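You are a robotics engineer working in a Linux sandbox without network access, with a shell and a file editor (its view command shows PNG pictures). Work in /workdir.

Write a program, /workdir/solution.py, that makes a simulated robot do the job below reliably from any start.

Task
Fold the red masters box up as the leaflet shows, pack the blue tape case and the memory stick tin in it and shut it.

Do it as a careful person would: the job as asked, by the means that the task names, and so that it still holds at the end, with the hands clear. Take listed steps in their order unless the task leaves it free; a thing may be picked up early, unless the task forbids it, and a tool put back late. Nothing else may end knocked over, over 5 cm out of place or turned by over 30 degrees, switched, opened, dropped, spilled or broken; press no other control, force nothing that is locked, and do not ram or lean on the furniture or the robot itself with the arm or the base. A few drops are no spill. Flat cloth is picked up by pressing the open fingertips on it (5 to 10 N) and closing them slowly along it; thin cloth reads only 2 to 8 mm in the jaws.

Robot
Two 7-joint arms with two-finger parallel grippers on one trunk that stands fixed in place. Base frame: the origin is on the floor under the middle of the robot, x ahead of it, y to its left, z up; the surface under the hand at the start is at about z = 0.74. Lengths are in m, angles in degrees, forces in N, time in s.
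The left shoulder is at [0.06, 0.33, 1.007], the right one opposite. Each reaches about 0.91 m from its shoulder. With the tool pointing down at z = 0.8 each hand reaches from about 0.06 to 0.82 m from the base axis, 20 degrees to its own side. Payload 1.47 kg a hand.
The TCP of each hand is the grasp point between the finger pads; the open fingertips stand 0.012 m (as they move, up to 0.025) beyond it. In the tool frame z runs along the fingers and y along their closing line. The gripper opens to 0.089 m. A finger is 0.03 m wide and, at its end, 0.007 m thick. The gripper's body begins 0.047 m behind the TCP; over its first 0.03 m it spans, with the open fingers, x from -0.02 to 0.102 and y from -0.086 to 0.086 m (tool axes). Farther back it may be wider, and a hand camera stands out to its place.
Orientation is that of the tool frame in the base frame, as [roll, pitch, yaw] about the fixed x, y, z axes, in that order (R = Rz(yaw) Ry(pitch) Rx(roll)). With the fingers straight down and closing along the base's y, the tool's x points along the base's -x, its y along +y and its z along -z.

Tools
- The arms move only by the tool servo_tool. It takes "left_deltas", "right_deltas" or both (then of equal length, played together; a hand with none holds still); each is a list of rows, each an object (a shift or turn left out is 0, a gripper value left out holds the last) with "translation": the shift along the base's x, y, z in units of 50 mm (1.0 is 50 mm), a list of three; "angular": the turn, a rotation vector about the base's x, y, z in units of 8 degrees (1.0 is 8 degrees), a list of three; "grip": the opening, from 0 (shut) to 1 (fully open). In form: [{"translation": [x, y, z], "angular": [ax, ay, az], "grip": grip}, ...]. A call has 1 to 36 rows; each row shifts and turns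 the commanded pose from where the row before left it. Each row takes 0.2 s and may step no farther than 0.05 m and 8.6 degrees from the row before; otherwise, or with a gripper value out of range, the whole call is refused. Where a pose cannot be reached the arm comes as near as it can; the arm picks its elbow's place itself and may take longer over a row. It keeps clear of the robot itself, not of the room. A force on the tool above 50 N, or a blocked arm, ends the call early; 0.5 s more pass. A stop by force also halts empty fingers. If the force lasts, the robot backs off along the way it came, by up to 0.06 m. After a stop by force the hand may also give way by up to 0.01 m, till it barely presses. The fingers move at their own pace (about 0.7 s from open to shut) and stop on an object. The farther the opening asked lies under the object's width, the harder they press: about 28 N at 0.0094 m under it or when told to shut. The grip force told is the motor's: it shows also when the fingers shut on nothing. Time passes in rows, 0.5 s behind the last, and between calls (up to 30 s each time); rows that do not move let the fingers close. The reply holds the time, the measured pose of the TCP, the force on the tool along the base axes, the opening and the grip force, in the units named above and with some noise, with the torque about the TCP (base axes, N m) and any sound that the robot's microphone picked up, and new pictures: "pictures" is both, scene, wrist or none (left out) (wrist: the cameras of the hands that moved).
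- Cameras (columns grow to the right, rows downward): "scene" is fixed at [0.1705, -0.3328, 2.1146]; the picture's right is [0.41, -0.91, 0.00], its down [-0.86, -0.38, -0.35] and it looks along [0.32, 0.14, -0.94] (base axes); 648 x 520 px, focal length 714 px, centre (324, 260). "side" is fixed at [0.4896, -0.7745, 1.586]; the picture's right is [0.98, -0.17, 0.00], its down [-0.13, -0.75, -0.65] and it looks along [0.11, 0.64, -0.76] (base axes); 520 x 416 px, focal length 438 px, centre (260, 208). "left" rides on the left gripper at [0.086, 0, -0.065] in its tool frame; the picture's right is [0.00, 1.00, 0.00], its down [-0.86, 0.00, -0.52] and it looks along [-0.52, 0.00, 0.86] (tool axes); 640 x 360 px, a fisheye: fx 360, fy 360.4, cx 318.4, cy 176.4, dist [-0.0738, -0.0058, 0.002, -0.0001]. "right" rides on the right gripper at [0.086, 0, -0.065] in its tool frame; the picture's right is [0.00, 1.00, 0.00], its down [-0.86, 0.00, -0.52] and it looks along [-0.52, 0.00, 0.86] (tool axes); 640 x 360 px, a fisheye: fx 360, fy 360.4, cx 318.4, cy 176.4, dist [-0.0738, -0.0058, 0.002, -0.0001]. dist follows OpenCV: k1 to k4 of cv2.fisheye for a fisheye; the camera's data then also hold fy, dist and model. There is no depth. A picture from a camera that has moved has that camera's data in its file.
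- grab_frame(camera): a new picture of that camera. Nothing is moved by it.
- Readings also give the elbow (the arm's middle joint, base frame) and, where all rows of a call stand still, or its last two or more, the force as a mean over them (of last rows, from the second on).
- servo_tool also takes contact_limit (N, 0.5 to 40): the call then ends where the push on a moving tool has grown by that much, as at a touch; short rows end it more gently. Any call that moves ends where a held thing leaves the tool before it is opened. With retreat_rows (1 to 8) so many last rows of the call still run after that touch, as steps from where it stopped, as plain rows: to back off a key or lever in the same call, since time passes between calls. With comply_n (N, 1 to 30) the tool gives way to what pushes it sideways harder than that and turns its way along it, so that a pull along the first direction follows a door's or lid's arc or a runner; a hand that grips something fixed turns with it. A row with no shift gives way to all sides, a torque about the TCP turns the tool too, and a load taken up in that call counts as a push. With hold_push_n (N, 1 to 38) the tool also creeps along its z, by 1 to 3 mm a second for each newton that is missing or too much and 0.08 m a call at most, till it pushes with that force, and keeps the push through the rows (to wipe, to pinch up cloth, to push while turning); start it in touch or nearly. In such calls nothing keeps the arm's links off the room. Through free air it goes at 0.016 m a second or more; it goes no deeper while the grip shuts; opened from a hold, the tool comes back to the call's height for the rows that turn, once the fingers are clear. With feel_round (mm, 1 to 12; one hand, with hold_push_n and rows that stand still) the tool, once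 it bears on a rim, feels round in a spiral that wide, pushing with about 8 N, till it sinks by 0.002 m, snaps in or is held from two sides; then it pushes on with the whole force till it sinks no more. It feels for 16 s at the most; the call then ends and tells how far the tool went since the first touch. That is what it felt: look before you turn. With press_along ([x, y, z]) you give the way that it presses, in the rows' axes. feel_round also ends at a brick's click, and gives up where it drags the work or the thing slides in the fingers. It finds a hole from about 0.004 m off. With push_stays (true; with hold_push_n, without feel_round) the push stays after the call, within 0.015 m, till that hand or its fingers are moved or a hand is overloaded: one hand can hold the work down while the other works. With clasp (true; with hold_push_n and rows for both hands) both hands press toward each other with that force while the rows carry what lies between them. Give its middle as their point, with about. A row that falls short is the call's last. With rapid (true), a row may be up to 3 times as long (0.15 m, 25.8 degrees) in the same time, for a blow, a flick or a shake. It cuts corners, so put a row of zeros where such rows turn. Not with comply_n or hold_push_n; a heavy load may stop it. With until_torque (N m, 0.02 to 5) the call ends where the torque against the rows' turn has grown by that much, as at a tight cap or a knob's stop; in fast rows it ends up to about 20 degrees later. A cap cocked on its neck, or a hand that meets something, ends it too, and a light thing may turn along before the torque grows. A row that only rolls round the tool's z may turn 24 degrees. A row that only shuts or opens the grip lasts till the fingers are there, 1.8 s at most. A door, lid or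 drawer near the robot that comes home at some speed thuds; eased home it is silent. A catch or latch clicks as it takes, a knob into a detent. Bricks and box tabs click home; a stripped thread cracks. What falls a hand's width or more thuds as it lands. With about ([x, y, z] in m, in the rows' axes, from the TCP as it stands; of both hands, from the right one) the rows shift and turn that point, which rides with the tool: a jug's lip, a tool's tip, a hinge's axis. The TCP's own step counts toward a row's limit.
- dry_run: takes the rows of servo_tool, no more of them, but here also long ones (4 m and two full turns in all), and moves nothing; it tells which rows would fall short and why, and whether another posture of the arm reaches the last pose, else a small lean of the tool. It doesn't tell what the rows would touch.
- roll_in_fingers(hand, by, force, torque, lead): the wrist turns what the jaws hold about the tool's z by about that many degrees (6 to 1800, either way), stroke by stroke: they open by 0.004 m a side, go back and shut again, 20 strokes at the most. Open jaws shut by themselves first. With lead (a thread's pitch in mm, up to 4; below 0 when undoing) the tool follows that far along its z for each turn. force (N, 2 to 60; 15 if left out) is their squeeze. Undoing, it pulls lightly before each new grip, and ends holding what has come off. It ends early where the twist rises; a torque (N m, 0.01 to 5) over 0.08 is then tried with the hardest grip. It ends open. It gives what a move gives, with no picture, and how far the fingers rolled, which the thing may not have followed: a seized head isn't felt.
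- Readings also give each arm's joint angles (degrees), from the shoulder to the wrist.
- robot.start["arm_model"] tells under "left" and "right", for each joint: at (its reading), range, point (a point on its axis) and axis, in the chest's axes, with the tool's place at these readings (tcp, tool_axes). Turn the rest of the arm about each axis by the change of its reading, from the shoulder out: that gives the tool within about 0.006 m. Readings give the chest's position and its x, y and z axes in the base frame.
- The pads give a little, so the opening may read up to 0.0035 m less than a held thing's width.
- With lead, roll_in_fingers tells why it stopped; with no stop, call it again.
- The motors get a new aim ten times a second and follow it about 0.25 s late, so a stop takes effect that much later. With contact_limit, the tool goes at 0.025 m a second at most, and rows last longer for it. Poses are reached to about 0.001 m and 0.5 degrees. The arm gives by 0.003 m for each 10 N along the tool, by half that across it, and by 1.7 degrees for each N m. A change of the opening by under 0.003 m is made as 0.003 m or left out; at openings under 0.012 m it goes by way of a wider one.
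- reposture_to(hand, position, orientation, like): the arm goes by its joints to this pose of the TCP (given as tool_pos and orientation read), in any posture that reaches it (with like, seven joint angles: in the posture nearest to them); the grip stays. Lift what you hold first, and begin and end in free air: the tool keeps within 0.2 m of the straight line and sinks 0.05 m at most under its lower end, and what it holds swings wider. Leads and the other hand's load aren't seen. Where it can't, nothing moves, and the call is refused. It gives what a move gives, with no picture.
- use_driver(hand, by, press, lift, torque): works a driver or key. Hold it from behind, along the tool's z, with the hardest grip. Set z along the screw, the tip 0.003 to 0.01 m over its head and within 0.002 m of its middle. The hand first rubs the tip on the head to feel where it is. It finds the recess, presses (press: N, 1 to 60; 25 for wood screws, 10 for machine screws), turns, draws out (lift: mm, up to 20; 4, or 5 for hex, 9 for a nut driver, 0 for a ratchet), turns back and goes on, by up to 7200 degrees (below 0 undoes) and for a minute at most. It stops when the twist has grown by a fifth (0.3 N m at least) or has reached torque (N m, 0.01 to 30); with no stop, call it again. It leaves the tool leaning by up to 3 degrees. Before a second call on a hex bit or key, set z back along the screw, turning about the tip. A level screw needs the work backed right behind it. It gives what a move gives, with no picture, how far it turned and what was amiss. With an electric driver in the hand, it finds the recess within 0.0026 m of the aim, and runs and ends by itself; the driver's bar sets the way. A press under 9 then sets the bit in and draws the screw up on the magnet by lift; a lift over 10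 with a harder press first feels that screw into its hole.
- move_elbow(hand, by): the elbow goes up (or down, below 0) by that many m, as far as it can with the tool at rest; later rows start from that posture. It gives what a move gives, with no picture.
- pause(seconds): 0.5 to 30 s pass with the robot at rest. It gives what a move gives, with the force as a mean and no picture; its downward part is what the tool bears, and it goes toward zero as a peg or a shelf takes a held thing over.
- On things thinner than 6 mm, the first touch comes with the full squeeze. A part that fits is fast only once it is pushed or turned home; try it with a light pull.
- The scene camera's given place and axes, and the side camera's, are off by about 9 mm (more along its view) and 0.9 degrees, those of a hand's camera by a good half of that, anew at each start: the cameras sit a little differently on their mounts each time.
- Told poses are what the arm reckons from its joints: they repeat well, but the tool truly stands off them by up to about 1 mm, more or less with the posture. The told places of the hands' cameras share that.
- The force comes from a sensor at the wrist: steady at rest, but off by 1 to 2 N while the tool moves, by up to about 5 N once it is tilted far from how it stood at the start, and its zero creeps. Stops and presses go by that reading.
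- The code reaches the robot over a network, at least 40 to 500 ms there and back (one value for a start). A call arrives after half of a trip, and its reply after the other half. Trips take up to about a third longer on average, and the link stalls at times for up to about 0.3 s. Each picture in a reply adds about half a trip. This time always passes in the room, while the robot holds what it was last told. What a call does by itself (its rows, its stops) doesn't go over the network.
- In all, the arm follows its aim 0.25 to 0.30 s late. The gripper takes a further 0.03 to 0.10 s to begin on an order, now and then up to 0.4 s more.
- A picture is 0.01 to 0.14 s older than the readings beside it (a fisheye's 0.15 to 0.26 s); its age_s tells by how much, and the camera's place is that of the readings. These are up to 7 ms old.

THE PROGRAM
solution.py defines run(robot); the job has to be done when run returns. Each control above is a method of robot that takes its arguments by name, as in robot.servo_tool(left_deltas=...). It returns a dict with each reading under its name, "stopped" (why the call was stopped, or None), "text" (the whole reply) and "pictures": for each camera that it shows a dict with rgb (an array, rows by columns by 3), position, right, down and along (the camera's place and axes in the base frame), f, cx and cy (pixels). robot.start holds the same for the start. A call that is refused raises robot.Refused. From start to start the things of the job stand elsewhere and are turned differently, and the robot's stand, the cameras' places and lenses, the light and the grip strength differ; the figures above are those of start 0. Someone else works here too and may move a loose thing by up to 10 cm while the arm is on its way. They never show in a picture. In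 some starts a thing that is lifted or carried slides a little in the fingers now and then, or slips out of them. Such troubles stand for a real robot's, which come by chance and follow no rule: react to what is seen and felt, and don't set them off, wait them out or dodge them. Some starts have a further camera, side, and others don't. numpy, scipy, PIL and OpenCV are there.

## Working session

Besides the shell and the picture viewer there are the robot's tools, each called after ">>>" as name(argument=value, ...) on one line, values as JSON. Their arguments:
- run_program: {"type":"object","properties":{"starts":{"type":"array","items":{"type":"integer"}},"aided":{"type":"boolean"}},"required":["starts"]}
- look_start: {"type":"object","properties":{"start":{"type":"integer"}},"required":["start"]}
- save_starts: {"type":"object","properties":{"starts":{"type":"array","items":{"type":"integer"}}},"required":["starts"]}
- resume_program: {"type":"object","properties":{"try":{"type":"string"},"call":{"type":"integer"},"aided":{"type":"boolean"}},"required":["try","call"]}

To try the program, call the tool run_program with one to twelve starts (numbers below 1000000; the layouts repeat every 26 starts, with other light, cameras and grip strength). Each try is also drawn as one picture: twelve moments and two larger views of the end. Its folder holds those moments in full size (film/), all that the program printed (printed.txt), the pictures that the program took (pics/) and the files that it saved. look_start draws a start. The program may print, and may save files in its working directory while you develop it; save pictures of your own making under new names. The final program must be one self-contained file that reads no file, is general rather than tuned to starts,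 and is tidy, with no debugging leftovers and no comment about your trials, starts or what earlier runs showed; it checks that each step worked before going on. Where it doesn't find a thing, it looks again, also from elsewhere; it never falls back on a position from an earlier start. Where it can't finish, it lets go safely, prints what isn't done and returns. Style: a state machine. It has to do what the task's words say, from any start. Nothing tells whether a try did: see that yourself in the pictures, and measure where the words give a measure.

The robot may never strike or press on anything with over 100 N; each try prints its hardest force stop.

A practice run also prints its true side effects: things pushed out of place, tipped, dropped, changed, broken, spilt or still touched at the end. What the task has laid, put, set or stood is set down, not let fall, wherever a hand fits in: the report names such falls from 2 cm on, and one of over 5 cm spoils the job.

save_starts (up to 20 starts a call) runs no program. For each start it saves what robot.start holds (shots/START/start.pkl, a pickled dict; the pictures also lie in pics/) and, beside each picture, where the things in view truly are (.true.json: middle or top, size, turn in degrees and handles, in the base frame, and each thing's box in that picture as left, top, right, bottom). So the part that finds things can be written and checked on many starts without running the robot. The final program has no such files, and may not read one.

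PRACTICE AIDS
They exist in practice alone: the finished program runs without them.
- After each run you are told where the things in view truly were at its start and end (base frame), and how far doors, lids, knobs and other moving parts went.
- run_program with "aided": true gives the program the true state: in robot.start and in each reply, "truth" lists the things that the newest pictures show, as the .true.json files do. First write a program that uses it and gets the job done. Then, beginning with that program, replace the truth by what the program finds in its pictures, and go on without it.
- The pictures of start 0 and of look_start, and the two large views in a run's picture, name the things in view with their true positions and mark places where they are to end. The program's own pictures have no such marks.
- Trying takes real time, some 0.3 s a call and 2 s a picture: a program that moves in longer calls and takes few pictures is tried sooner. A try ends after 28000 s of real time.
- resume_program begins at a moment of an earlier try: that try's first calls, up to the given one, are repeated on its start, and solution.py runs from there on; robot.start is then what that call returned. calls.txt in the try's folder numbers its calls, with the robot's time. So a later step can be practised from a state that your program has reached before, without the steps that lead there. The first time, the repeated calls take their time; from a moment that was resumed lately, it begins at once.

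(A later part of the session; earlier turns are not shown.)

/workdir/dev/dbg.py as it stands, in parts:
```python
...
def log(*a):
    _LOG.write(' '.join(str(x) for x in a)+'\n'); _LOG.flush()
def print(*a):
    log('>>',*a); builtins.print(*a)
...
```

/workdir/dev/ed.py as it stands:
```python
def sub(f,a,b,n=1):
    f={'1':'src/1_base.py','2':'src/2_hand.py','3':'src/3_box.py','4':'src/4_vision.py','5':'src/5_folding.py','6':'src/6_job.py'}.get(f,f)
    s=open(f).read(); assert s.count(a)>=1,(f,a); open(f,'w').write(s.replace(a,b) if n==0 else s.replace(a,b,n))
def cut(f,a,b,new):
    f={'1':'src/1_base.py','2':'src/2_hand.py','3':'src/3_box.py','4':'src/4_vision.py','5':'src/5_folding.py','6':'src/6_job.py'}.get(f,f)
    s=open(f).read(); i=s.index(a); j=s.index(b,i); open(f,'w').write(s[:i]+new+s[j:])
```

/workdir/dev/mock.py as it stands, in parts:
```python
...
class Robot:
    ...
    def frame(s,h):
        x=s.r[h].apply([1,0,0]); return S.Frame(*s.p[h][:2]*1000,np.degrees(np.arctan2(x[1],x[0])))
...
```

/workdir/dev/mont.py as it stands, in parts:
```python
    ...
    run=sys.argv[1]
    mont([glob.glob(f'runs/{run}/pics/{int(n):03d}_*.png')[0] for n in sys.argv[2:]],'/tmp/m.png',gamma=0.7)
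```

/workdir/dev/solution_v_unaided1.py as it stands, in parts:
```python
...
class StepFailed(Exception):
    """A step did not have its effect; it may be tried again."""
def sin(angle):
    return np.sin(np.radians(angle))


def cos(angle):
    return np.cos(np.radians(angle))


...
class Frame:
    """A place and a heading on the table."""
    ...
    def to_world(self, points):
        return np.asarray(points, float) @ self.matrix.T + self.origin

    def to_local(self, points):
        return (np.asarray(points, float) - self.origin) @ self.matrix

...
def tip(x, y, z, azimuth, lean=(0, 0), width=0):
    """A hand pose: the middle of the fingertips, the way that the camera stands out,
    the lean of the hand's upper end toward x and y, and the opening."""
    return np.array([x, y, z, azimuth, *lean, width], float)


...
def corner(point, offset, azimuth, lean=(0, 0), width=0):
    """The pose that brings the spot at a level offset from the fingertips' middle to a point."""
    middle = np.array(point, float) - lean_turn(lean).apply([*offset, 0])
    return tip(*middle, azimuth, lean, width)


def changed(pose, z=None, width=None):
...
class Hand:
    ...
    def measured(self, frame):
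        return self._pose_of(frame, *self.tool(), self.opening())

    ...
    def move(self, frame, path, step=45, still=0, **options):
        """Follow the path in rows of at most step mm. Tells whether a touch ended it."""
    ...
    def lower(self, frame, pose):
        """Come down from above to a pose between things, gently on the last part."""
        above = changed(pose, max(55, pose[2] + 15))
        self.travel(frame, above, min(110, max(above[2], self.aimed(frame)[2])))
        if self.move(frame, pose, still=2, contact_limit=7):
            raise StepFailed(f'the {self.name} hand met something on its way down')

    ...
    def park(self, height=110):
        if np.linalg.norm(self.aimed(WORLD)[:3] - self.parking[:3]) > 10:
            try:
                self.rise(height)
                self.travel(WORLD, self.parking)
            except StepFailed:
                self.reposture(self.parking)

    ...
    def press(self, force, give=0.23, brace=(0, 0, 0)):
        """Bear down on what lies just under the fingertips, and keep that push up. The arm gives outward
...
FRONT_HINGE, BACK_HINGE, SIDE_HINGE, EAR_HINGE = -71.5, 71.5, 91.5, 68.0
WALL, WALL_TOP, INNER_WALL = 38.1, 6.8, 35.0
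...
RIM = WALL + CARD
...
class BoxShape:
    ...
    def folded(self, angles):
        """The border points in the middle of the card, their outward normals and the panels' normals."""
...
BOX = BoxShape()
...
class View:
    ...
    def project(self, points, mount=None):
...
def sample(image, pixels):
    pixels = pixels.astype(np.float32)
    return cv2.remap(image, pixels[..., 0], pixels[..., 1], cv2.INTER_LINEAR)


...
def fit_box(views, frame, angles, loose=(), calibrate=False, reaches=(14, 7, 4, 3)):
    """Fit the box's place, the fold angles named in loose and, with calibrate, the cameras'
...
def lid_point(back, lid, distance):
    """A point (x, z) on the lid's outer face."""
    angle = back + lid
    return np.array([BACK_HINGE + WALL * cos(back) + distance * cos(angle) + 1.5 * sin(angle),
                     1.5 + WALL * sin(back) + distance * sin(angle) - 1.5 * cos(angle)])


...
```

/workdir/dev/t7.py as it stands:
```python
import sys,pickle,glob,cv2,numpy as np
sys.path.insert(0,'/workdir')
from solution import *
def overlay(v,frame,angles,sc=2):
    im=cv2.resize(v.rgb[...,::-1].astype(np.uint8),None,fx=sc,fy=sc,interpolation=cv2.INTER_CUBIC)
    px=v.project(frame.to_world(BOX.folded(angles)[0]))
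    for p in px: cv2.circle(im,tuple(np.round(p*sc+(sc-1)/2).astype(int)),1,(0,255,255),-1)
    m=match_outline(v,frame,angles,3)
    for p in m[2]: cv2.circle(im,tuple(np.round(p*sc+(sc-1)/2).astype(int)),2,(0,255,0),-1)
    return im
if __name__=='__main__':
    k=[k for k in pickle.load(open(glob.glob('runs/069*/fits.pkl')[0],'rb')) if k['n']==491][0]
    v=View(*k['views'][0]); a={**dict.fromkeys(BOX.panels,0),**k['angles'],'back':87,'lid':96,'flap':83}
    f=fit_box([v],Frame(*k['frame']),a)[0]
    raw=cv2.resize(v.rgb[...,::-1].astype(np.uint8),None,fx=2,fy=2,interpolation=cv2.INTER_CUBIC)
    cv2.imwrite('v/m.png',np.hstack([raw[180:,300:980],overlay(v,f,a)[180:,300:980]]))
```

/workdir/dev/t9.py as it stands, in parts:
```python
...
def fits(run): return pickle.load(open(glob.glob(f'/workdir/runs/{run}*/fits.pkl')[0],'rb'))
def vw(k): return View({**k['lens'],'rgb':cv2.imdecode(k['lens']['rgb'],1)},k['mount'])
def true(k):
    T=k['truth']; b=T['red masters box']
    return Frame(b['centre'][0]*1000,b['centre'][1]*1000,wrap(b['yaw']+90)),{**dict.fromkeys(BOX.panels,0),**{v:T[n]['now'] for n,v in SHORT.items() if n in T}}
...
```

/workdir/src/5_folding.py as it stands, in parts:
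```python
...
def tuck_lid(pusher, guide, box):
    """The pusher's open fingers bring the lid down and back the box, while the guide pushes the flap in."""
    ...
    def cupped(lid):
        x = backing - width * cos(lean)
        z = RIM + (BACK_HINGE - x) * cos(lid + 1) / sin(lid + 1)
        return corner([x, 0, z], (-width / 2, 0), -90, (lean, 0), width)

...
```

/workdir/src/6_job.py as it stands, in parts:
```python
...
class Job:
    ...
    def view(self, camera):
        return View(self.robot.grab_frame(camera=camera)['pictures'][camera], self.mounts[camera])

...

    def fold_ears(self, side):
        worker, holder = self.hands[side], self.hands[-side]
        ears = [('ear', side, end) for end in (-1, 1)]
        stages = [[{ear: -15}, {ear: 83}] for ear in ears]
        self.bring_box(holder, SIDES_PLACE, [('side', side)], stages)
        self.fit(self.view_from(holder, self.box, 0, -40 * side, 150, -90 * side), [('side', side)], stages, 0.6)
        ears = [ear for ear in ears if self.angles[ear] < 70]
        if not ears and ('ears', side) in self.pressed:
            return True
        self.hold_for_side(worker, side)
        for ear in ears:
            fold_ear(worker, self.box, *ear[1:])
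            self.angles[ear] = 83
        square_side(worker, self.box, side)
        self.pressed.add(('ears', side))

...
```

>>> resume_program(try="089_start106", call=411, aided=true)

```text
start 106: the program ran to its end; ended at 1062 s after 53 calls; force stops 0; side effects: none; picture: runs/094_start106/film.png
truly, at the start (base frame, m): red masters box middle [0.554, -0.094, 0.741], turned -73.0 degrees; blue tape case middle [0.511, 0.087, 0.748], turned 180.0 degrees; red masters box inside top [0.555, -0.094, 0.743], turned -73.0 degrees; memory stick tin middle [0.479, -0.353, 0.748], turned -87.0 degrees; red masters box left side middle [0.522, 0.012, 0.741], turned to 0.0 degrees (shut 90.0, open 0.0); red masters box right front ear middle [0.497, -0.226, 0.741], turned to 0.0 degrees (shut 90.0, open 0.0); red masters box left back ear middle [0.608, 0.037, 0.741], turned to 0.0 degrees (shut 90.0, open 0.0); red masters box left front ear middle [0.434, -0.014, 0.741], turned to 0.0 degrees (shut 90.0, open 0.0); red masters box right side middle [0.585, -0.2, 0.741], turned to 0.0 degrees (shut 90.0, open 0.0); red masters box left lid wing middle [0.696, 0.054, 0.741], turned to 0.0 degrees (shut 90.0, open 0.0); red masters box inner wall middle [0.424, -0.133, 0.741], turned to 0.0 degrees (shut 90.0, open 0.0); box leaflet middle [0.796, -0.421, 0.873], turned -89.0 degrees; red masters box wall top middle [0.445, -0.126, 0.741], turned to 0.0 degrees (shut 90.0, open 0.0); red masters box front wall middle [0.466, -0.12, 0.741], turned to -0.0 degrees (shut 90.0, open 0.0); red masters box back wall middle [0.641, -0.068, 0.741], turned to 0.0 degrees (shut 90.0, open 0.0); red masters box right back ear middle [0.671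, -0.174, 0.741], turned to 0.0 degrees (shut 90.0, open 0.0)
truly, at the end (base frame, m): red masters box middle [0.52, -0.113, 0.741], turned 4.0 degrees; blue tape case middle [0.489, -0.111, 0.751], turned -80.0 degrees; red masters box inside top [0.52, -0.111, 0.743], turned 4.0 degrees; memory stick tin middle [0.564, -0.111, 0.751], turned -90.0 degrees; red masters box wall top middle [0.525, -0.181, 0.78], turned to 86.9 degrees (shut 90.0, open 0.0); red masters box front wall middle [0.525, -0.184, 0.761], turned to 89.2 degrees (shut 90.0, open 0.0); red masters box inner wall middle [0.524, -0.177, 0.761], turned to 92.0 degrees (shut 90.0, open 0.0); red masters box left side middle [0.428, -0.119, 0.761], turned to 88.7 degrees (shut 90.0, open 0.0)
truly, parts that move: red masters box left side turns from 90 (shut) to 0 (open) degrees: 0 at the start, 0 to 88.8 on the way, 88.7 at the end; red masters box right front ear turns from 90 (shut) to 0 (open) degrees: 0 at the start, 0 to 0 on the way, 0 at the end; red masters box left back ear turns from 90 (shut) to 0 (open) degrees: 0 at the start, 0 to 134.7 on the way, 81.4 at the end; red masters box left front ear turns from 90 (shut) to 0 (open) degrees: 0 at the start, 0 to 0 on the way, 0 at the end; red masters box right side turns from 90 (shut) to 0 (open) degrees: 0 at the start, 0 to 88.8 on the way, 88.8 at the end; red masters box left lid wing turns from 90 (shut) to 0 (open) degrees: 0 at the start, 0 to 95.6 on the way, 91.9 at the end; red masters box inner wall turns from 90 (shut) to 0 (open) degrees: 0 at the start, 0 to 92.1 on the way, 92 at the end; red masters box wall top turns from 90 (shut) to 0 (open) degrees: 0 at the start, 0 to 86.9 on the way, 86.9 at the end
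shut_lid: the box is not to be seen
```

```bash
cd /workdir && cat runs/094_start106/log.txt; grep raise_lid runs/094_start106/trace.txt | sed 's/.*J//' | cut -d']' -f1 | tr '\n' ' '
```

```text
[shut_lid] call 411 t=981
  fit measure 413 err [ 1.3 -2.9] 0.3 91/92/68/77/82/80 BW~5 LID~3 | LS=89 RS=89 LB=78 RB=77 FW=89 WT=87 IW=92 BW=8 LID=6 LW=92 RW=95 FL=72
   [248.6   9.   15. ] at [248.7   8.6  15.1] F [-0.3  0.1  0. ] 
   [242.5  30.9  15. ] at [243.1  31.1  15.1] F [0.2 0.3 0.1] BW=11 LID=9
   [224.9  57.4  25. ] at [225.3  58.   25. ] F [ 0.2 -0.1  0.1] BW=18 LID=15
   [188.7  94.   40. ] at [189.1  94.1  39.8] F [ 0.7  0.  -0. ] BW=22 LID=25
   [162.4 105.6  45. ] at [162.8 106.   44.7] F [ 0.9 -0.9  0. ] LB=79 RB=79 BW=24 LID=38
   [136.6  68.7  45. ] at [136.9  68.8  44.7] F [ 2.  -1.1  0.8] BW=25 LID=48
   [125.8  22.6  45. ] at [127.2  24.   44.9] F [ 5.5 -0.1  3.7] LB=78 RB=78 BW=20 LID=43
   [116.8  32.3  45. ] at [119.4  31.8  44.6] F [ 6.2 -1.6  0.1] RB=78 FW=90 BW=24 LID=51
   [106.1  41.2  38. ] at [108.2  40.7  37.7] F [ 5.1 -1.2 -0.3] LB=80 RB=80 BW=27 LID=75
   [96.1 48.8 30. ] at [97.6 48.2 29.6] F [ 3.8 -0.4  0.2] LB=85 RB=85 BW=35 LID=81
   [87.2 55.1 25. ] at [88.5 54.8 25. ] F [3.7 0.1 1.4] LB=94 RB=95 BW=49 LID=73 LW=91
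   [ 66.9 105.9  15. ] at [ 66.3 106.4  15.2] F [0.6 0.4 0.5] LB=84 RB=84 BW=45 LID=74
   [ 18.5 122.   15. ] at [ 22.1 130.6  15.1] F [15.3  6.5 18.7] LB=110 RB=110 BW=52 LID=72 LW=90
  after raise_lid 445 
  after tuck_lid 456 LB=83 RB=83 FW=89 BW=36 LID=48 LW=92
[shut_lid1] call 456 t=1050
  fit measure 460 err [90.1 -6.2] -3.7 14/25/47/19/10/22 BW~5 LID~3 | LB=81 RB=81 BW=30 LID=40
  fit find_box 463 err [-13.9   3.4] -8.1 30 0.13 | 
>> shut_lid: the box is not to be seen
[shut_lid2] call 463 t=1062
END LS=89 RS=89 LB=81 RB=81 FW=89 WT=87 IW=92 BW=30 LID=40 LW=92 RW=95 FL=72
calls 464 t 1062.1
[[42, -69, -45, 145, -41, 95, 108 [[117, -50, -110, 127, -50, 42, 129 [[116, -49, -107, 127, -47, 44, 129 [[110, -54, -102, 128, -42, 43, 123 [[106, -65, -98, 128, -37, 42, 118 [[108, -67, -97, 129, -35, 39, 118 [[114, -68, -103, 128, -39, 33, 120 [[118, -70, -110, 127, -41, 27, 118 [[119, -70, -109, 127, -43, 28, 121 [[124, -62, -109, 126, -43, 29, 127 [[130, -55, -109, 125, -43, 32, 134 [[134, -50, -109, 123, -42, 35, 138 [[141, -42, -105, 115, -37, 48, 143 [[148, -43, -106, 109, -37, 51, 146 
```

```bash
cd /workdir; python3 - <<'EOF'
import glob,re
for r in sorted(glob.glob('runs/08[47]_*')):
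    st={}; out=[]
    for l in open(r+'/log.txt'):
        if l.startswith('[fold_back_wall]') or l.startswith('[fold_wings_and_flap]') or l.startswith('[fold_front]') or l.startswith('[shut_lid]'):
            out.append(' '.join(f"{k}={st.get(k,0)}" for k in ('LB','RB','LF','RF','LS','RS','BW','LID') if 'front' in l or k in('LB','RB','BW','LID')))
        for k,v in re.findall(r'\b([A-Z]{2,3})=(-?\d+)',l): st[k]=v
    print(r[5:],' | '.join(out))
EOF
sed -n '/^\[fold_right_ears\]/,/^\[fold_front\]/p' runs/087_start26/log.txt | cut -c1-170
```

```text
084_start10 LB=80 RB=81 LF=80 RF=82 LS=86 RS=84 BW=0 LID=0 | LB=80 RB=81 BW=0 LID=0 | LB=80 RB=81 BW=18 LID=2 | LB=80 RB=81 BW=18 LID=0
084_start12 LB=80 RB=78 LF=80 RF=79 LS=84 RS=86 BW=0 LID=0 | LB=80 RB=78 BW=0 LID=0 | LB=80 RB=78 BW=14 LID=6 | LB=80 RB=78 BW=14 LID=4
084_start19 LB=82 RB=83 LF=78 RF=78 LS=85 RS=86 BW=0 LID=0 | LB=82 RB=83 BW=0 LID=0 | LB=82 RB=83 BW=20 LID=0 | LB=82 RB=83 BW=20 LID=0
084_start20 LB=82 RB=83 LF=80 RF=75 LS=86 RS=88 BW=0 LID=0 | LB=82 RB=83 BW=0 LID=0 | LB=82 RB=83 BW=20 LID=0 | LB=82 RB=83 BW=20 LID=0
084_start21 LB=82 RB=81 LF=77 RF=79 LS=85 RS=86 BW=0 LID=0 | LB=82 RB=81 BW=0 LID=0 | LB=82 RB=81 BW=20 LID=0 | LB=82 RB=81 BW=20 LID=0
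084_start22 LB=81 RB=80 LF=78 RF=81 LS=87 RS=87 BW=0 LID=0 | LB=81 RB=80 BW=0 LID=0 | LB=81 RB=80 BW=18 LID=2 | LB=81 RB=80 BW=18 LID=0
084_start23 LB=81 RB=83 LF=79 RF=78 LS=84 RS=88 BW=0 LID=0 | LB=81 RB=83 BW=0 LID=0 | LB=81 RB=83 BW=19 LID=0 | LB=81 RB=83 BW=19 LID=0
084_start24 LB=80 RB=82 LF=77 RF=80 LS=86 RS=86 BW=0 LID=0 | LB=80 RB=82 BW=0 LID=0 | LB=80 RB=82 BW=19 LID=0 | LB=80 RB=82 BW=19 LID=0
084_start25 LB=80 RB=82 LF=80 RF=78 LS=86 RS=86 BW=0 LID=0 | LB=80 RB=82 BW=0 LID=0 | LB=80 RB=82 BW=19 LID=0 | LB=80 RB=82 BW=18 LID=0
087_start26 LB=80 RB=80 LF=76 RF=82 LS=86 RS=86 BW=0 LID=0 | LB=80 RB=80 BW=0 LID=0 | LB=80 RB=80 BW=19 LID=2 | LB=80 RB=80 BW=19 LID=0
087_start27 LB=79 RB=81 LF=76 RF=82 LS=87 RS=84 BW=0 LID=0 | LB=79 RB=81 BW=0 LID=0 | LB=79 RB=81 BW=19 LID=2 | LB=79 RB=81 BW=19 LID=0
087_start28 LB=81 RB=82 LF=79 RF=79 LS=86 RS=86 BW=0 LID=0 | LB=81 RB=82 BW=0 LID=0 | LB=81 RB=82 BW=19 LID=0 | LB=81 RB=82 BW=19 LID=0
087_start29 LB=81 RB=79 LF=80 RF=79 LS=86 RS=85 BW=0 LID=0 | LB=81 RB=79 BW=0 LID=0 | LB=81 RB=79 BW=16 LID=5 | LB=81 RB=79 BW=16 LID=3
087_start30 LB=81 RB=81 LF=80 RF=79 LS=85 RS=86 BW=0 LID=0 | LB=81 RB=81 BW=0 LID=0 | LB=81 RB=81 BW=20 LID=0 | LB=81 RB=81 BW=20 LID=0
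087_start32 LB=78 RB=83 LF=81 RF=80 LS=85 RS=85 BW=0 LID=0 | LB=78 RB=83 BW=0 LID=0 | LB=78 RB=83 BW=10 LID=6 | LB=78 RB=83 BW=10 LID=4
087_start34 LB=81 RB=80 LF=79 RF=80 LS=84 RS=86 BW=0 LID=0 | LB=81 RB=80 BW=0 LID=0 | LB=81 RB=80 BW=20 LID=0 | LB=81 RB=80 BW=20 LID=0
087_start37 LB=80 RB=82 LF=77 RF=83 LS=86 RS=86 BW=0 LID=0 | LB=80 RB=82 BW=0 LID=0 | LB=80 RB=82 BW=20 LID=0 | LB=80 RB=82 BW=19 LID=0
087_start39 LB=80 RB=80 LF=76 RF=80 LS=84 RS=85 BW=0 LID=0 | LB=80 RB=80 BW=0 LID=0 | LB=80 RB=80 BW=17 LID=4 | LB=80 RB=80 BW=17 LID=2
087_start62 LB=81 RB=84 LF=76 RF=79 LS=86 RS=84 BW=0 LID=0 | LB=81 RB=84 BW=0 LID=0 | LB=81 RB=84 BW=20 LID=0 | LB=81 RB=84 BW=20 LID=0
[fold_right_ears] call 164 t=406
  fit measure 166 err [-0.5 -1.9] 1.1 99/96/99/97 RS~85 | 
  fit fold_ea 169 err [-1.1 -1. ] 1.1 96/91/96/92 RS~84 | 
  fit hold_bo 174 err [-1.4  0.5] 0.9 96 | 
[fold_right_ears1] call 186 t=467
  fit measure 194 err [-0.9 -1. ] 0.9 90/98/98/98 RS~86 | RF=82 RB=80
  fit fold_ea 197 err [-2.  -0.3] 0.9 89/96/93/97 RS~85 | 
[fold_left_ears] call 197 t=494
  fit measure 202 err [ 0.4 -0.2] 0.9 97/94/97/95 LS~86 | 
  fit fold_ea 205 err [0.2 0.4] 1.0 99/96/99/95 LS~85 | 
  fit hold_bo 210 err [ 1.  -2.3] 1.3 93 | 
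[fold_left_ears1] call 222 t=566
  fit measure 230 err [-0.6 -0.1] 1.1 89/94/95/94 LS~87 | LF=76 LB=80
  fit fold_ea 233 err [-0.2  0.5] 1.2 85/90/90/97 LS~85 | 
[fold_front] call 233 t=592
```

```bash
cd /workdir; python3 - <<'EOF'
import sys
sys.path.insert(0,'dev')
from ed import sub,cut
cut('5','def raise_lid(','def tuck_lid(','''def lid_point(back, lid, distance):
    """A point (x, z) on the lid's outer face."""
    angle = back + lid
    return np.array([BACK_HINGE + WALL * cos(back) + distance * cos(angle) + 1.5 * sin(angle),
                     1.5 + WALL * sin(back) + distance * sin(angle) - 1.5 * cos(angle)])


def raise_lid(pusher, holder, box):
    """Swing the lid up and half way over, while the holder keeps the front wall on the table."""
    def finger(point):
        return corner([point[0], 0, point[1]], (-15, 0), 0, (15, 0))

    under_edge = [lid_point(angle, 0, 134.4) - 25 * np.array([sin(15), cos(15)]) for angle in range(15, 76, 5)]
    path = under_edge + [lid_point(89, angle, 110) for angle in (0, 10, 20, 30, 40)]
    pusher.park(190)
    holder.lower(box, tip(-75, 0, 47, 180, (-20, 0)))
    holder.press(15, give=0)
    if holder.measured(box)[2] < RIM - 9:
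        raise StepFailed('the front wall is not under the fingers')
    pusher.lower(box, finger(path[0] + [20, -3]))
    pusher.move(box, [finger(point) for point in path], step=10)


''')
sub('5',"""    on_lid = corner([BACK_HINGE - 80 * sin(40), 0, RIM + 80 * cos(40)], (-7, 0), -90, (lean, 0))
    pusher.move(box, [on_lid, changed(cupped(42), cupped(42)[2] + 3)], step=5, still=2)
""","""    x, z = lid_point(90, 40, 80)
    above_lid = changed(cupped(42), cupped(42)[2] + 3)
    pusher.move(box, [corner([x, 0, z], (-7, 0), -90, (lean, 0)), above_lid], step=5, still=2)
""")
EOF
cat dev/t9.py | head -30
```

```text
import sys,pickle,glob,cv2,numpy as np
sys.path.insert(0,'/workdir')
from solution import *
from t7 import overlay
SHORT={'left side':('side',1),'right side':('side',-1),'left front ear':('ear',1,-1),'right front ear':('ear',-1,-1),'left back ear':('ear',1,1),'right back ear':('ear',-1,1),'front wall':'front','wall top':'wall top','inner wall':'inner','back wall':'back','lid':'lid','left lid wing':('wing',1),'right lid wing':('wing',-1),'lid flap':'flap'}
def fits(run): return pickle.load(open(glob.glob(f'/workdir/runs/{run}*/fits.pkl')[0],'rb'))
def vw(k): return View({**k['lens'],'rgb':cv2.imdecode(k['lens']['rgb'],1)},k['mount'])
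def true(k):
    T=k['truth']; b=T['red masters box']
    return Frame(b['centre'][0]*1000,b['centre'][1]*1000,wrap(b['yaw']+90)),{**dict.fromkeys(BOX.panels,0),**{v:T[n]['now'] for n,v in SHORT.items() if n in T}}
def show(L,sc=1.5,cols=2):
    ims=[]
    for run,n in L:
        k=[k for k in fits(run) if k['n']==n][0]; v=vw(k); F,a=true(k); f,_,c,s=fit_box([v],F,a); print(run,n,c,round(s,2),F.to_local(f.origin).round(1))
        ims.append(overlay(v,f,a,sc))
    while len(ims)%cols: ims.append(ims[0]*0)
    cv2.imwrite('/workdir/v/m.png',np.vstack([np.hstack(ims[i:i+cols]) for i in range(0,len(ims),cols)]))
if __name__=='__main__': show([(a.split(':')[0],int(a.split(':')[1])) for a in sys.argv[1:]],1.25)
```

```bash
cd /workdir && ./B && cat > dev/t13.py <<'EOF'
from t9 import *
def cases():
    for run in [p.split('/')[-2] for p in sorted(glob.glob('/workdir/runs/08[0-7]*/fits.pkl'))]:
        for k in fits(run):
            if k['who'][0]=='fold_ears':
                side=k['loose'][0][1]; F,a=true(k)
                if a['ear',side,1]>50: yield run,k,side,a
if __name__=='__main__':
    ims=[]
    for run,k,side,a in list(cases())[::7][:8]:
        v=vw(k); F,_=true(k); im=cv2.resize(v.rgb[10:190,150:490,::-1].astype(np.uint8),None,fx=2.5,fy=2.5,interpolation=cv2.INTER_CUBIC)
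        cv2.putText(im,f"{run} {side} {a['ear',side,1]:.0f} {a['ear',side,-1]:.0f}",(5,20),0,.7,(0,255,255),2); ims.append(im)
    cv2.imwrite('/tmp/m.png',np.vstack([np.hstack(ims[i:i+2]) for i in range(0,6,2)]))
    print(len(list(cases())))
EOF
cd dev && python3 t13.py
```

```text
48
```

View /tmp/m.png

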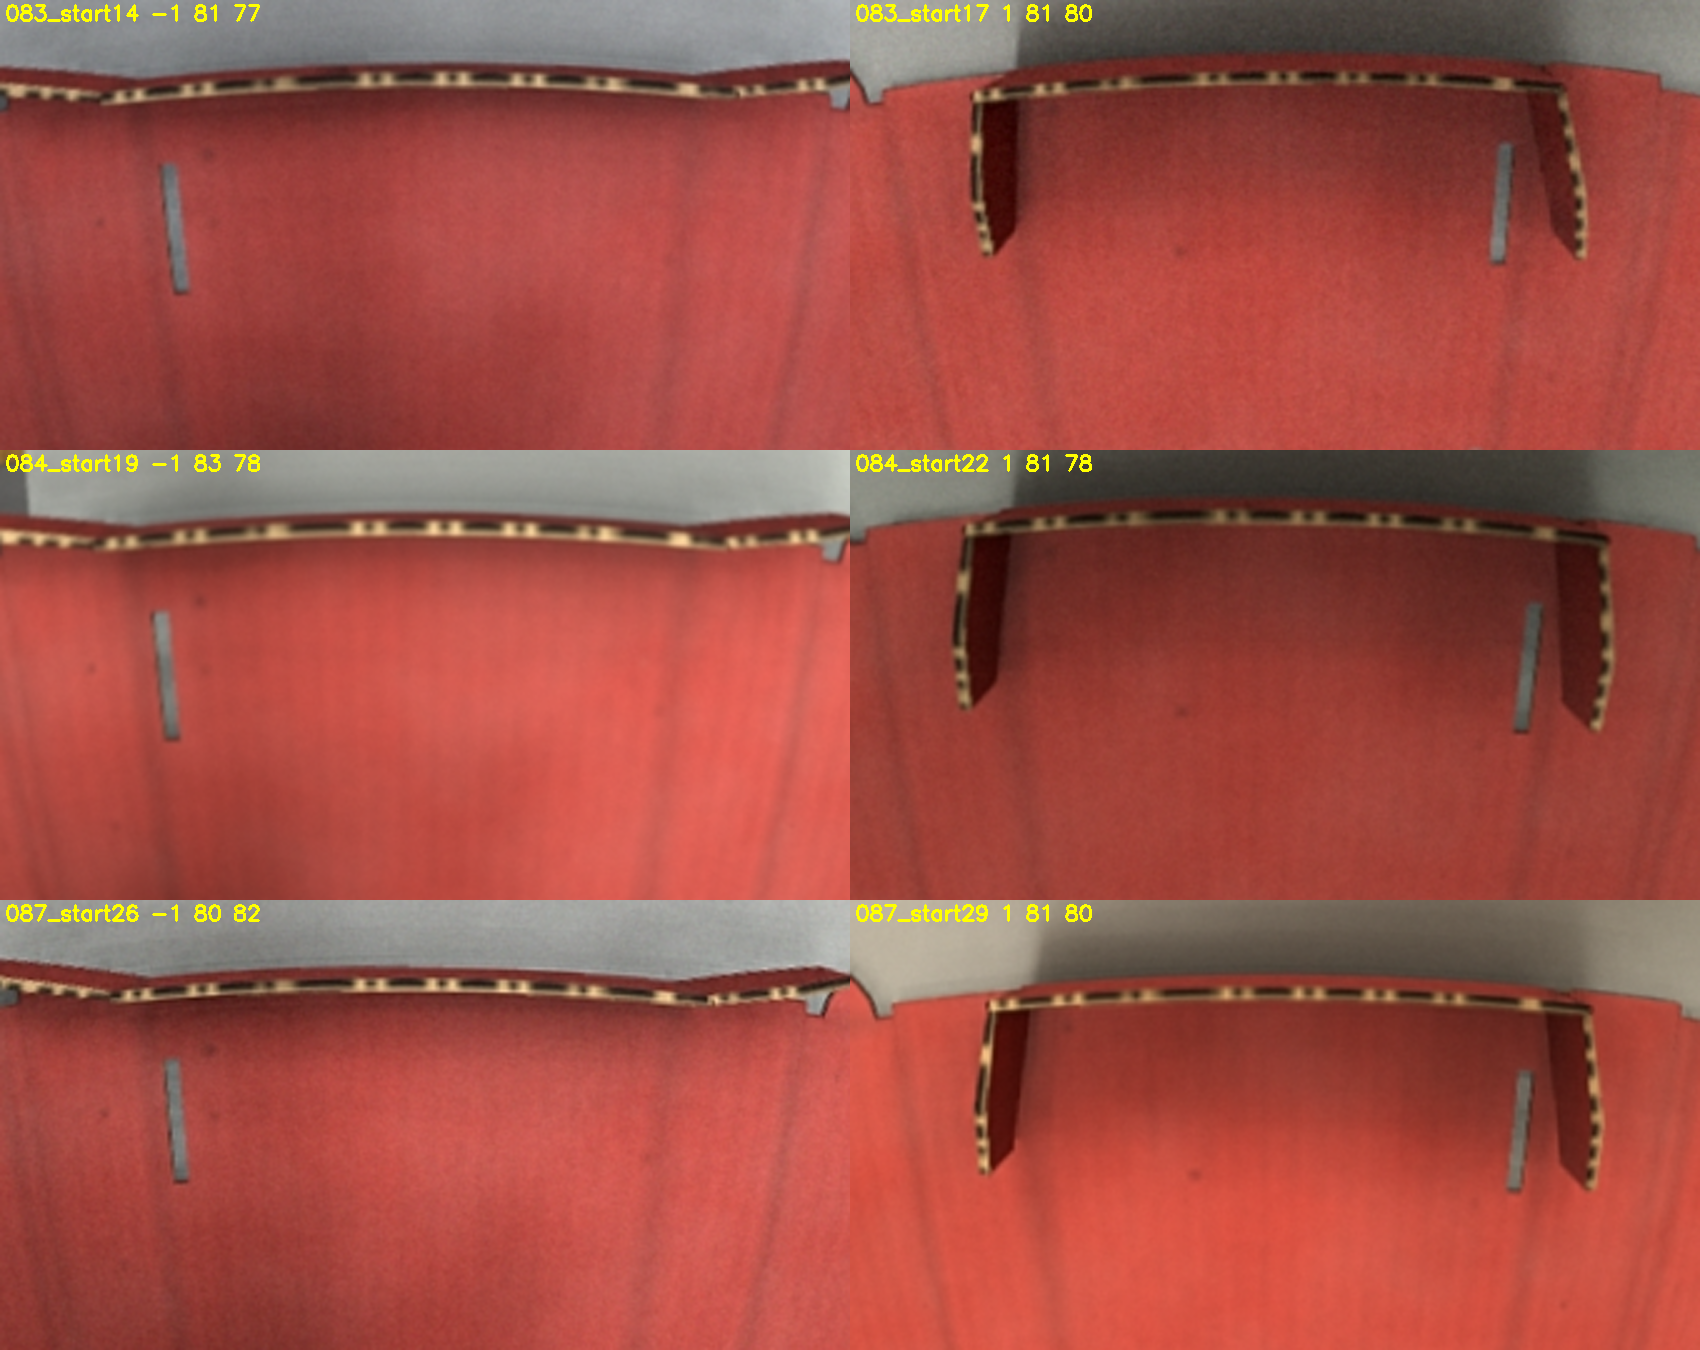

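```bash
cd /workdir && cat > dev/t14.py <<'EOF'
from t13 import *
def ear_angle(view, frame, angles, ear):
    """The angle of a folded ear, from its cut upper edge, which shows as a brown line on the red card."""
    rows = np.arange(len(BOX.flat))[BOX.rows[ear]]
    rows = rows[BOX.flat_normals[rows, 1] * ear[1] > 0.5]
    shifts = np.array([(x, 0, 0) for x in np.arange(-5, 5.1, 0.5)])
    def redness(angle):
        points = BOX.folded({**angles, ear: angle})[0][rows] + shifts[:, None]
        pixels = view.project(frame.to_world(points))
        return np.min(np.mean(sample(view.redness, pixels) / (sample(view.rgb, pixels)[..., 0] + 10), axis=1))
    return min(range(55, 111), key=redness)
def ear_angle2(view, frame, angles, ear, smooth=1.5):
    rows = np.arange(len(BOX.flat))[BOX.rows[ear]]
    rows = rows[BOX.flat_normals[rows, 1] * ear[1] > 0.5]
    shifts = np.array([(x, 0, 0) for x in np.arange(-4, 4.1, 0.25)])
    image = cv2.GaussianBlur(view.redness / (view.rgb[..., 0] + 10), (0, 0), smooth)
    def redness(angle):
        points = BOX.folded({**angles, ear: angle})[0][rows] + shifts[:, None]
        return sample(image, view.project(frame.to_world(points))).mean(axis=1).min()
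    return min(range(55, 111), key=redness)
if __name__=='__main__':
  E={}
  for run,k,side,a in cases():
    v=vw(k); f,ang,_,s=fit_box([v],Frame(*k['frame']),{**k['angles'],('ear',side,1):83,('ear',side,-1):83},k['loose'])
    for end in (1,-1):
        e=('ear',side,end)
        for n,fn in (('a',ear_angle),('b',ear_angle2)): E.setdefault((n,side,end),[]).append(fn(v,f,ang,e)-a[e])
  for k,v in E.items(): print(k,len(v),np.round([np.mean(v),np.std(v),np.min(v),np.max(v)],1))
EOF
cd dev && python3 t14.py
```

```text
('a', -1, 1) 24 [5.6 1.  2.7 7. ]
('b', -1, 1) 24 [  2.4   8.3 -25.8   5.6]
('a', -1, -1) 24 [  0.7  11.3 -26.5   8. ]
('b', -1, -1) 24 [-22.2   8.4 -28.2   5.5]
('a', 1, 1) 24 [ -3.5  14.3 -27.2   7.4]
('b', 1, 1) 24 [-23.    8.7 -27.2   6.4]
('a', 1, -1) 24 [  1.9   7.9 -25.2   6.7]
('b', 1, -1) 24 [ -5.4  13.9 -25.2   6.4]
```

```bash
cd /workdir && cat > dev/t15.py <<'EOF'
from t13 import *
ims=[]
for run,k,side,a in list(cases())[::7][:6]:
    v=vw(k); f,ang,_,s=fit_box([v],Frame(*k['frame']),{**k['angles'],('ear',side,1):83,('ear',side,-1):83},k['loose'])
    sc=3; im=cv2.resize(v.rgb[180:320,180:460,::-1].astype(np.uint8),None,fx=sc,fy=sc,interpolation=cv2.INTER_CUBIC)
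    P=BOX.folded(a)[0]
    for n in (('ear',side,1),('ear',side,-1),('side',side)):
        for p in v.project(f.to_world(P[BOX.rows[n]])): cv2.circle(im,tuple(np.round((p-[180,180]+.5)*sc-.5).astype(int).tolist()),1,(0,255,0),-1)
    cv2.putText(im,f"{run} {side} {a['ear',side,1]:.0f} {a['ear',side,-1]:.0f} side {a['side',side]:.0f}~{ang['side',side]:.0f}",(5,20),0,.7,(0,255,255),2); ims.append(im)
cv2.imwrite('/tmp/m.png',np.vstack([np.hstack(ims[i:i+2]) for i in range(0,6,2)]))
EOF
cd dev && python3 t15.py
```

```text
(no output)
```

View /tmp/m.png

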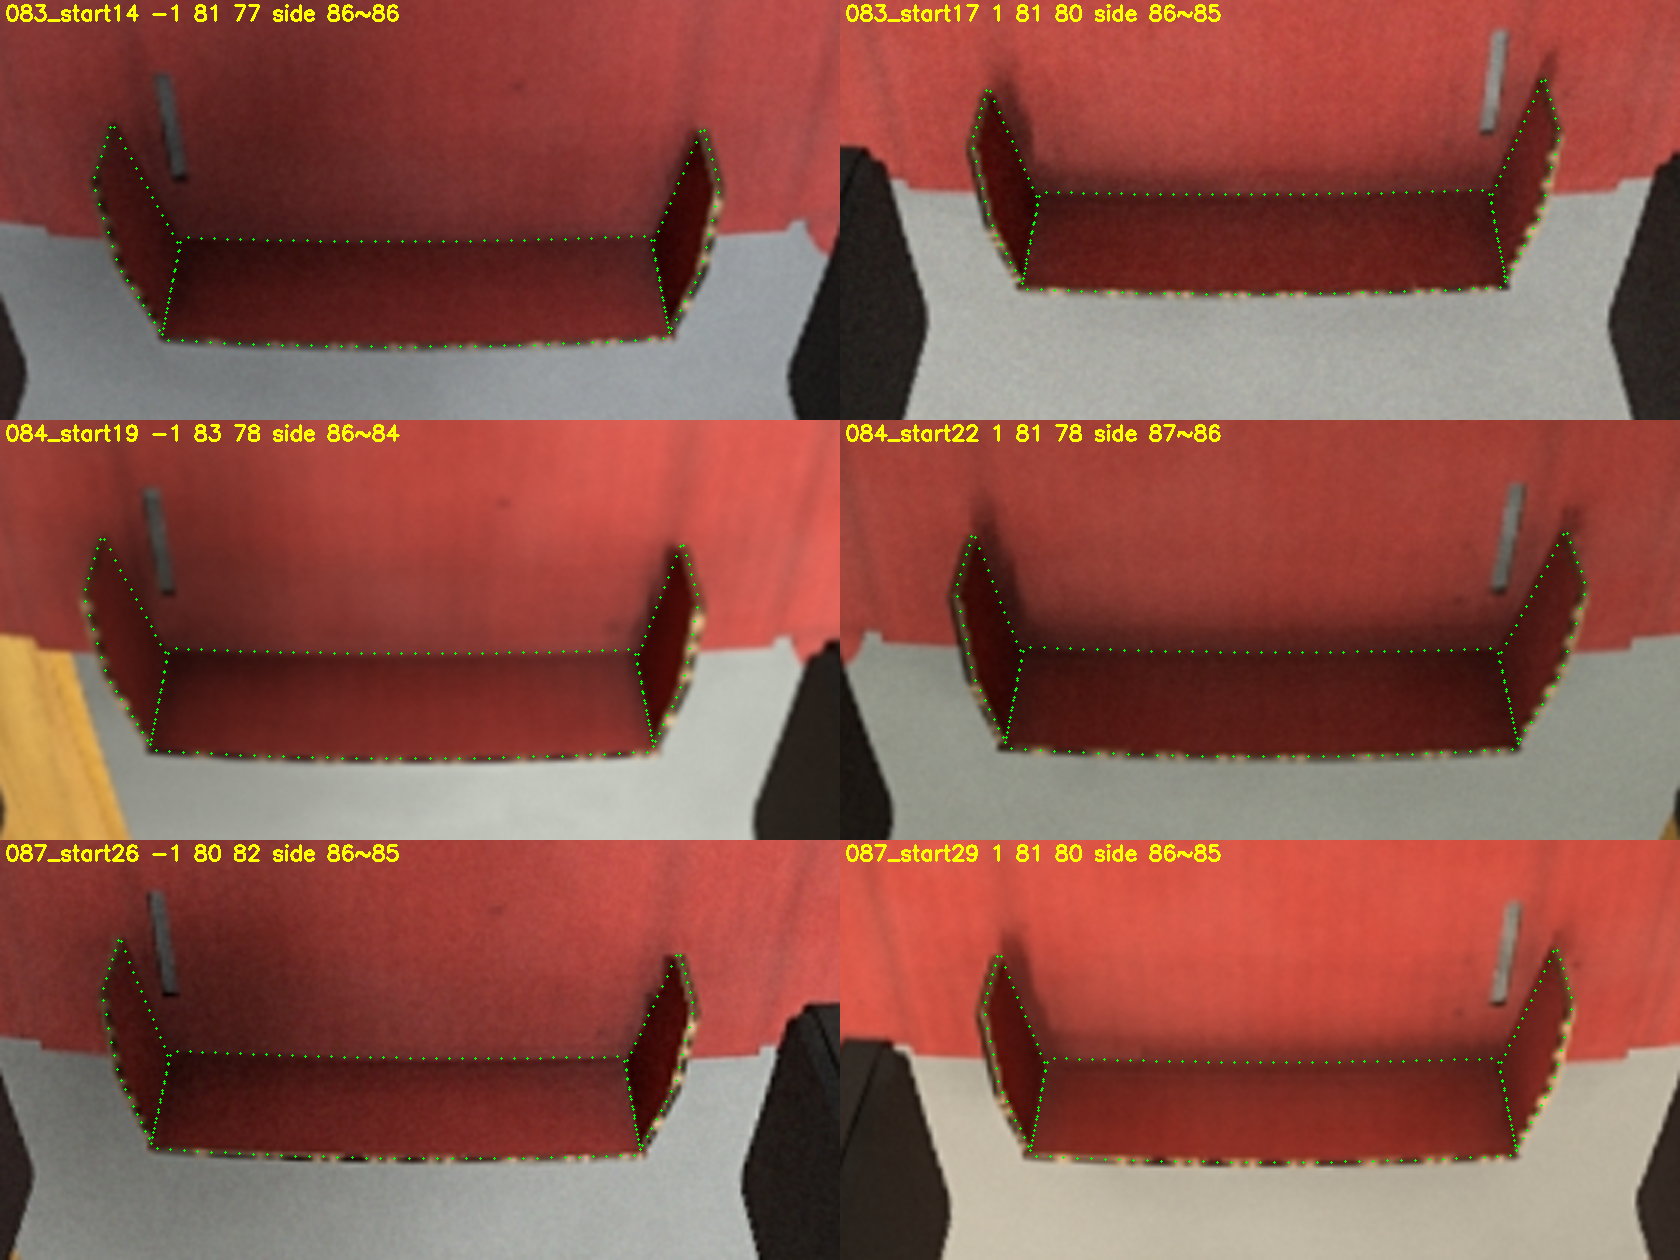

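```bash
cd /workdir && cat > dev/t14.py <<'EOF'
from t9 import *
from multiprocessing import Pool
cv2.setNumThreads(1)
def ear_angle(view, frame, angles, ear, half=3, sm=0.7):
    rows = np.arange(len(BOX.flat))[BOX.rows[ear]]
    rows = rows[BOX.flat_normals[rows, 1] * ear[1] > 0.5]
    shifts = np.array([(x, 0, 0) for x in np.arange(-7, 7.1, 0.5)])
    image = cv2.GaussianBlur(view.redness / (view.rgb[..., 0] + 10), (0, 0), sm)
    def contrast(angle):
        points = BOX.folded({**angles, ear: angle})[0][rows] + shifts[:, None]
        redness = sample(image, view.project(frame.to_world(points))).mean(axis=1)
        k=2*half
        return np.max(np.minimum(redness[:-2*k], redness[2*k:]) - redness[k:-k])
    return max(range(55, 111), key=contrast)
def job(run):
    o=[]
    for k in fits(run):
        if 'fold_ears' in k['who'] or 'fold_front' in k['who']:
            F,a=true(k)
            if a['front']>5 or max(a['ear',s,1] for s in (1,-1))<50: continue
            v=vw(k); A={**k['angles'],**{e:83 for e in a if e[0]=='ear' and a[e]>50}}
            f,ang,_,s=fit_box([v],Frame(*k['frame']),A,k['loose'])
            if s<.8: continue
            eye=f.to_local(v.position)
            for e in A:
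                if e[0]=='ear' and a[e]>50:
                    kind=k['who'][0][:7]+(' near' if eye[1]*e[1]>50 else ' far' if eye[1]*e[1]<-50 else '')
                    o.append(((kind,e[2]),ear_angle(v,f,ang,e)-a[e]))
    return o
if __name__=='__main__':
  E={}
  with Pool(2) as P:
    for o in P.map(job,[p.split('/')[-2] for p in sorted(glob.glob('/workdir/runs/08[0-7]*/fits.pkl'))]):
        for k,v in o: E.setdefault(k,[]).append(v)
  for k,v in sorted(E.items()): print(k,len(v),np.round([np.mean(v),np.std(v),np.min(v),np.max(v)],1))
EOF
cd dev && time python3 t14.py
```

```text
('fold_ea far', -1) 47 [4.6 0.7 2.8 6. ]
('fold_ea far', 1) 47 [4.6 0.6 3.3 6.4]
('fold_ea near', -1) 46 [-0.4  0.3 -1.2  0.4]
('fold_ea near', 1) 46 [-0.5  0.3 -1.4  0.3]
('hold_bo', -1) 48 [-1.1  0.7 -3.2  0.2]
('hold_bo', 1) 48 [ 4.5  4.  -5.2 11.2]
('hold_bo far', -1) 24 [ 4.6  4.8  0.  26.9]
('hold_bo far', 1) 24 [4.6 0.6 3.3 5.5]
('measure', -1) 192 [ 0.1  0.8 -1.6  1.9]
('measure', 1) 192 [ 3.2  1.2 -1.7  5.9]
real	0m12.331s
user	0m22.905s
sys	0m0.406s
```

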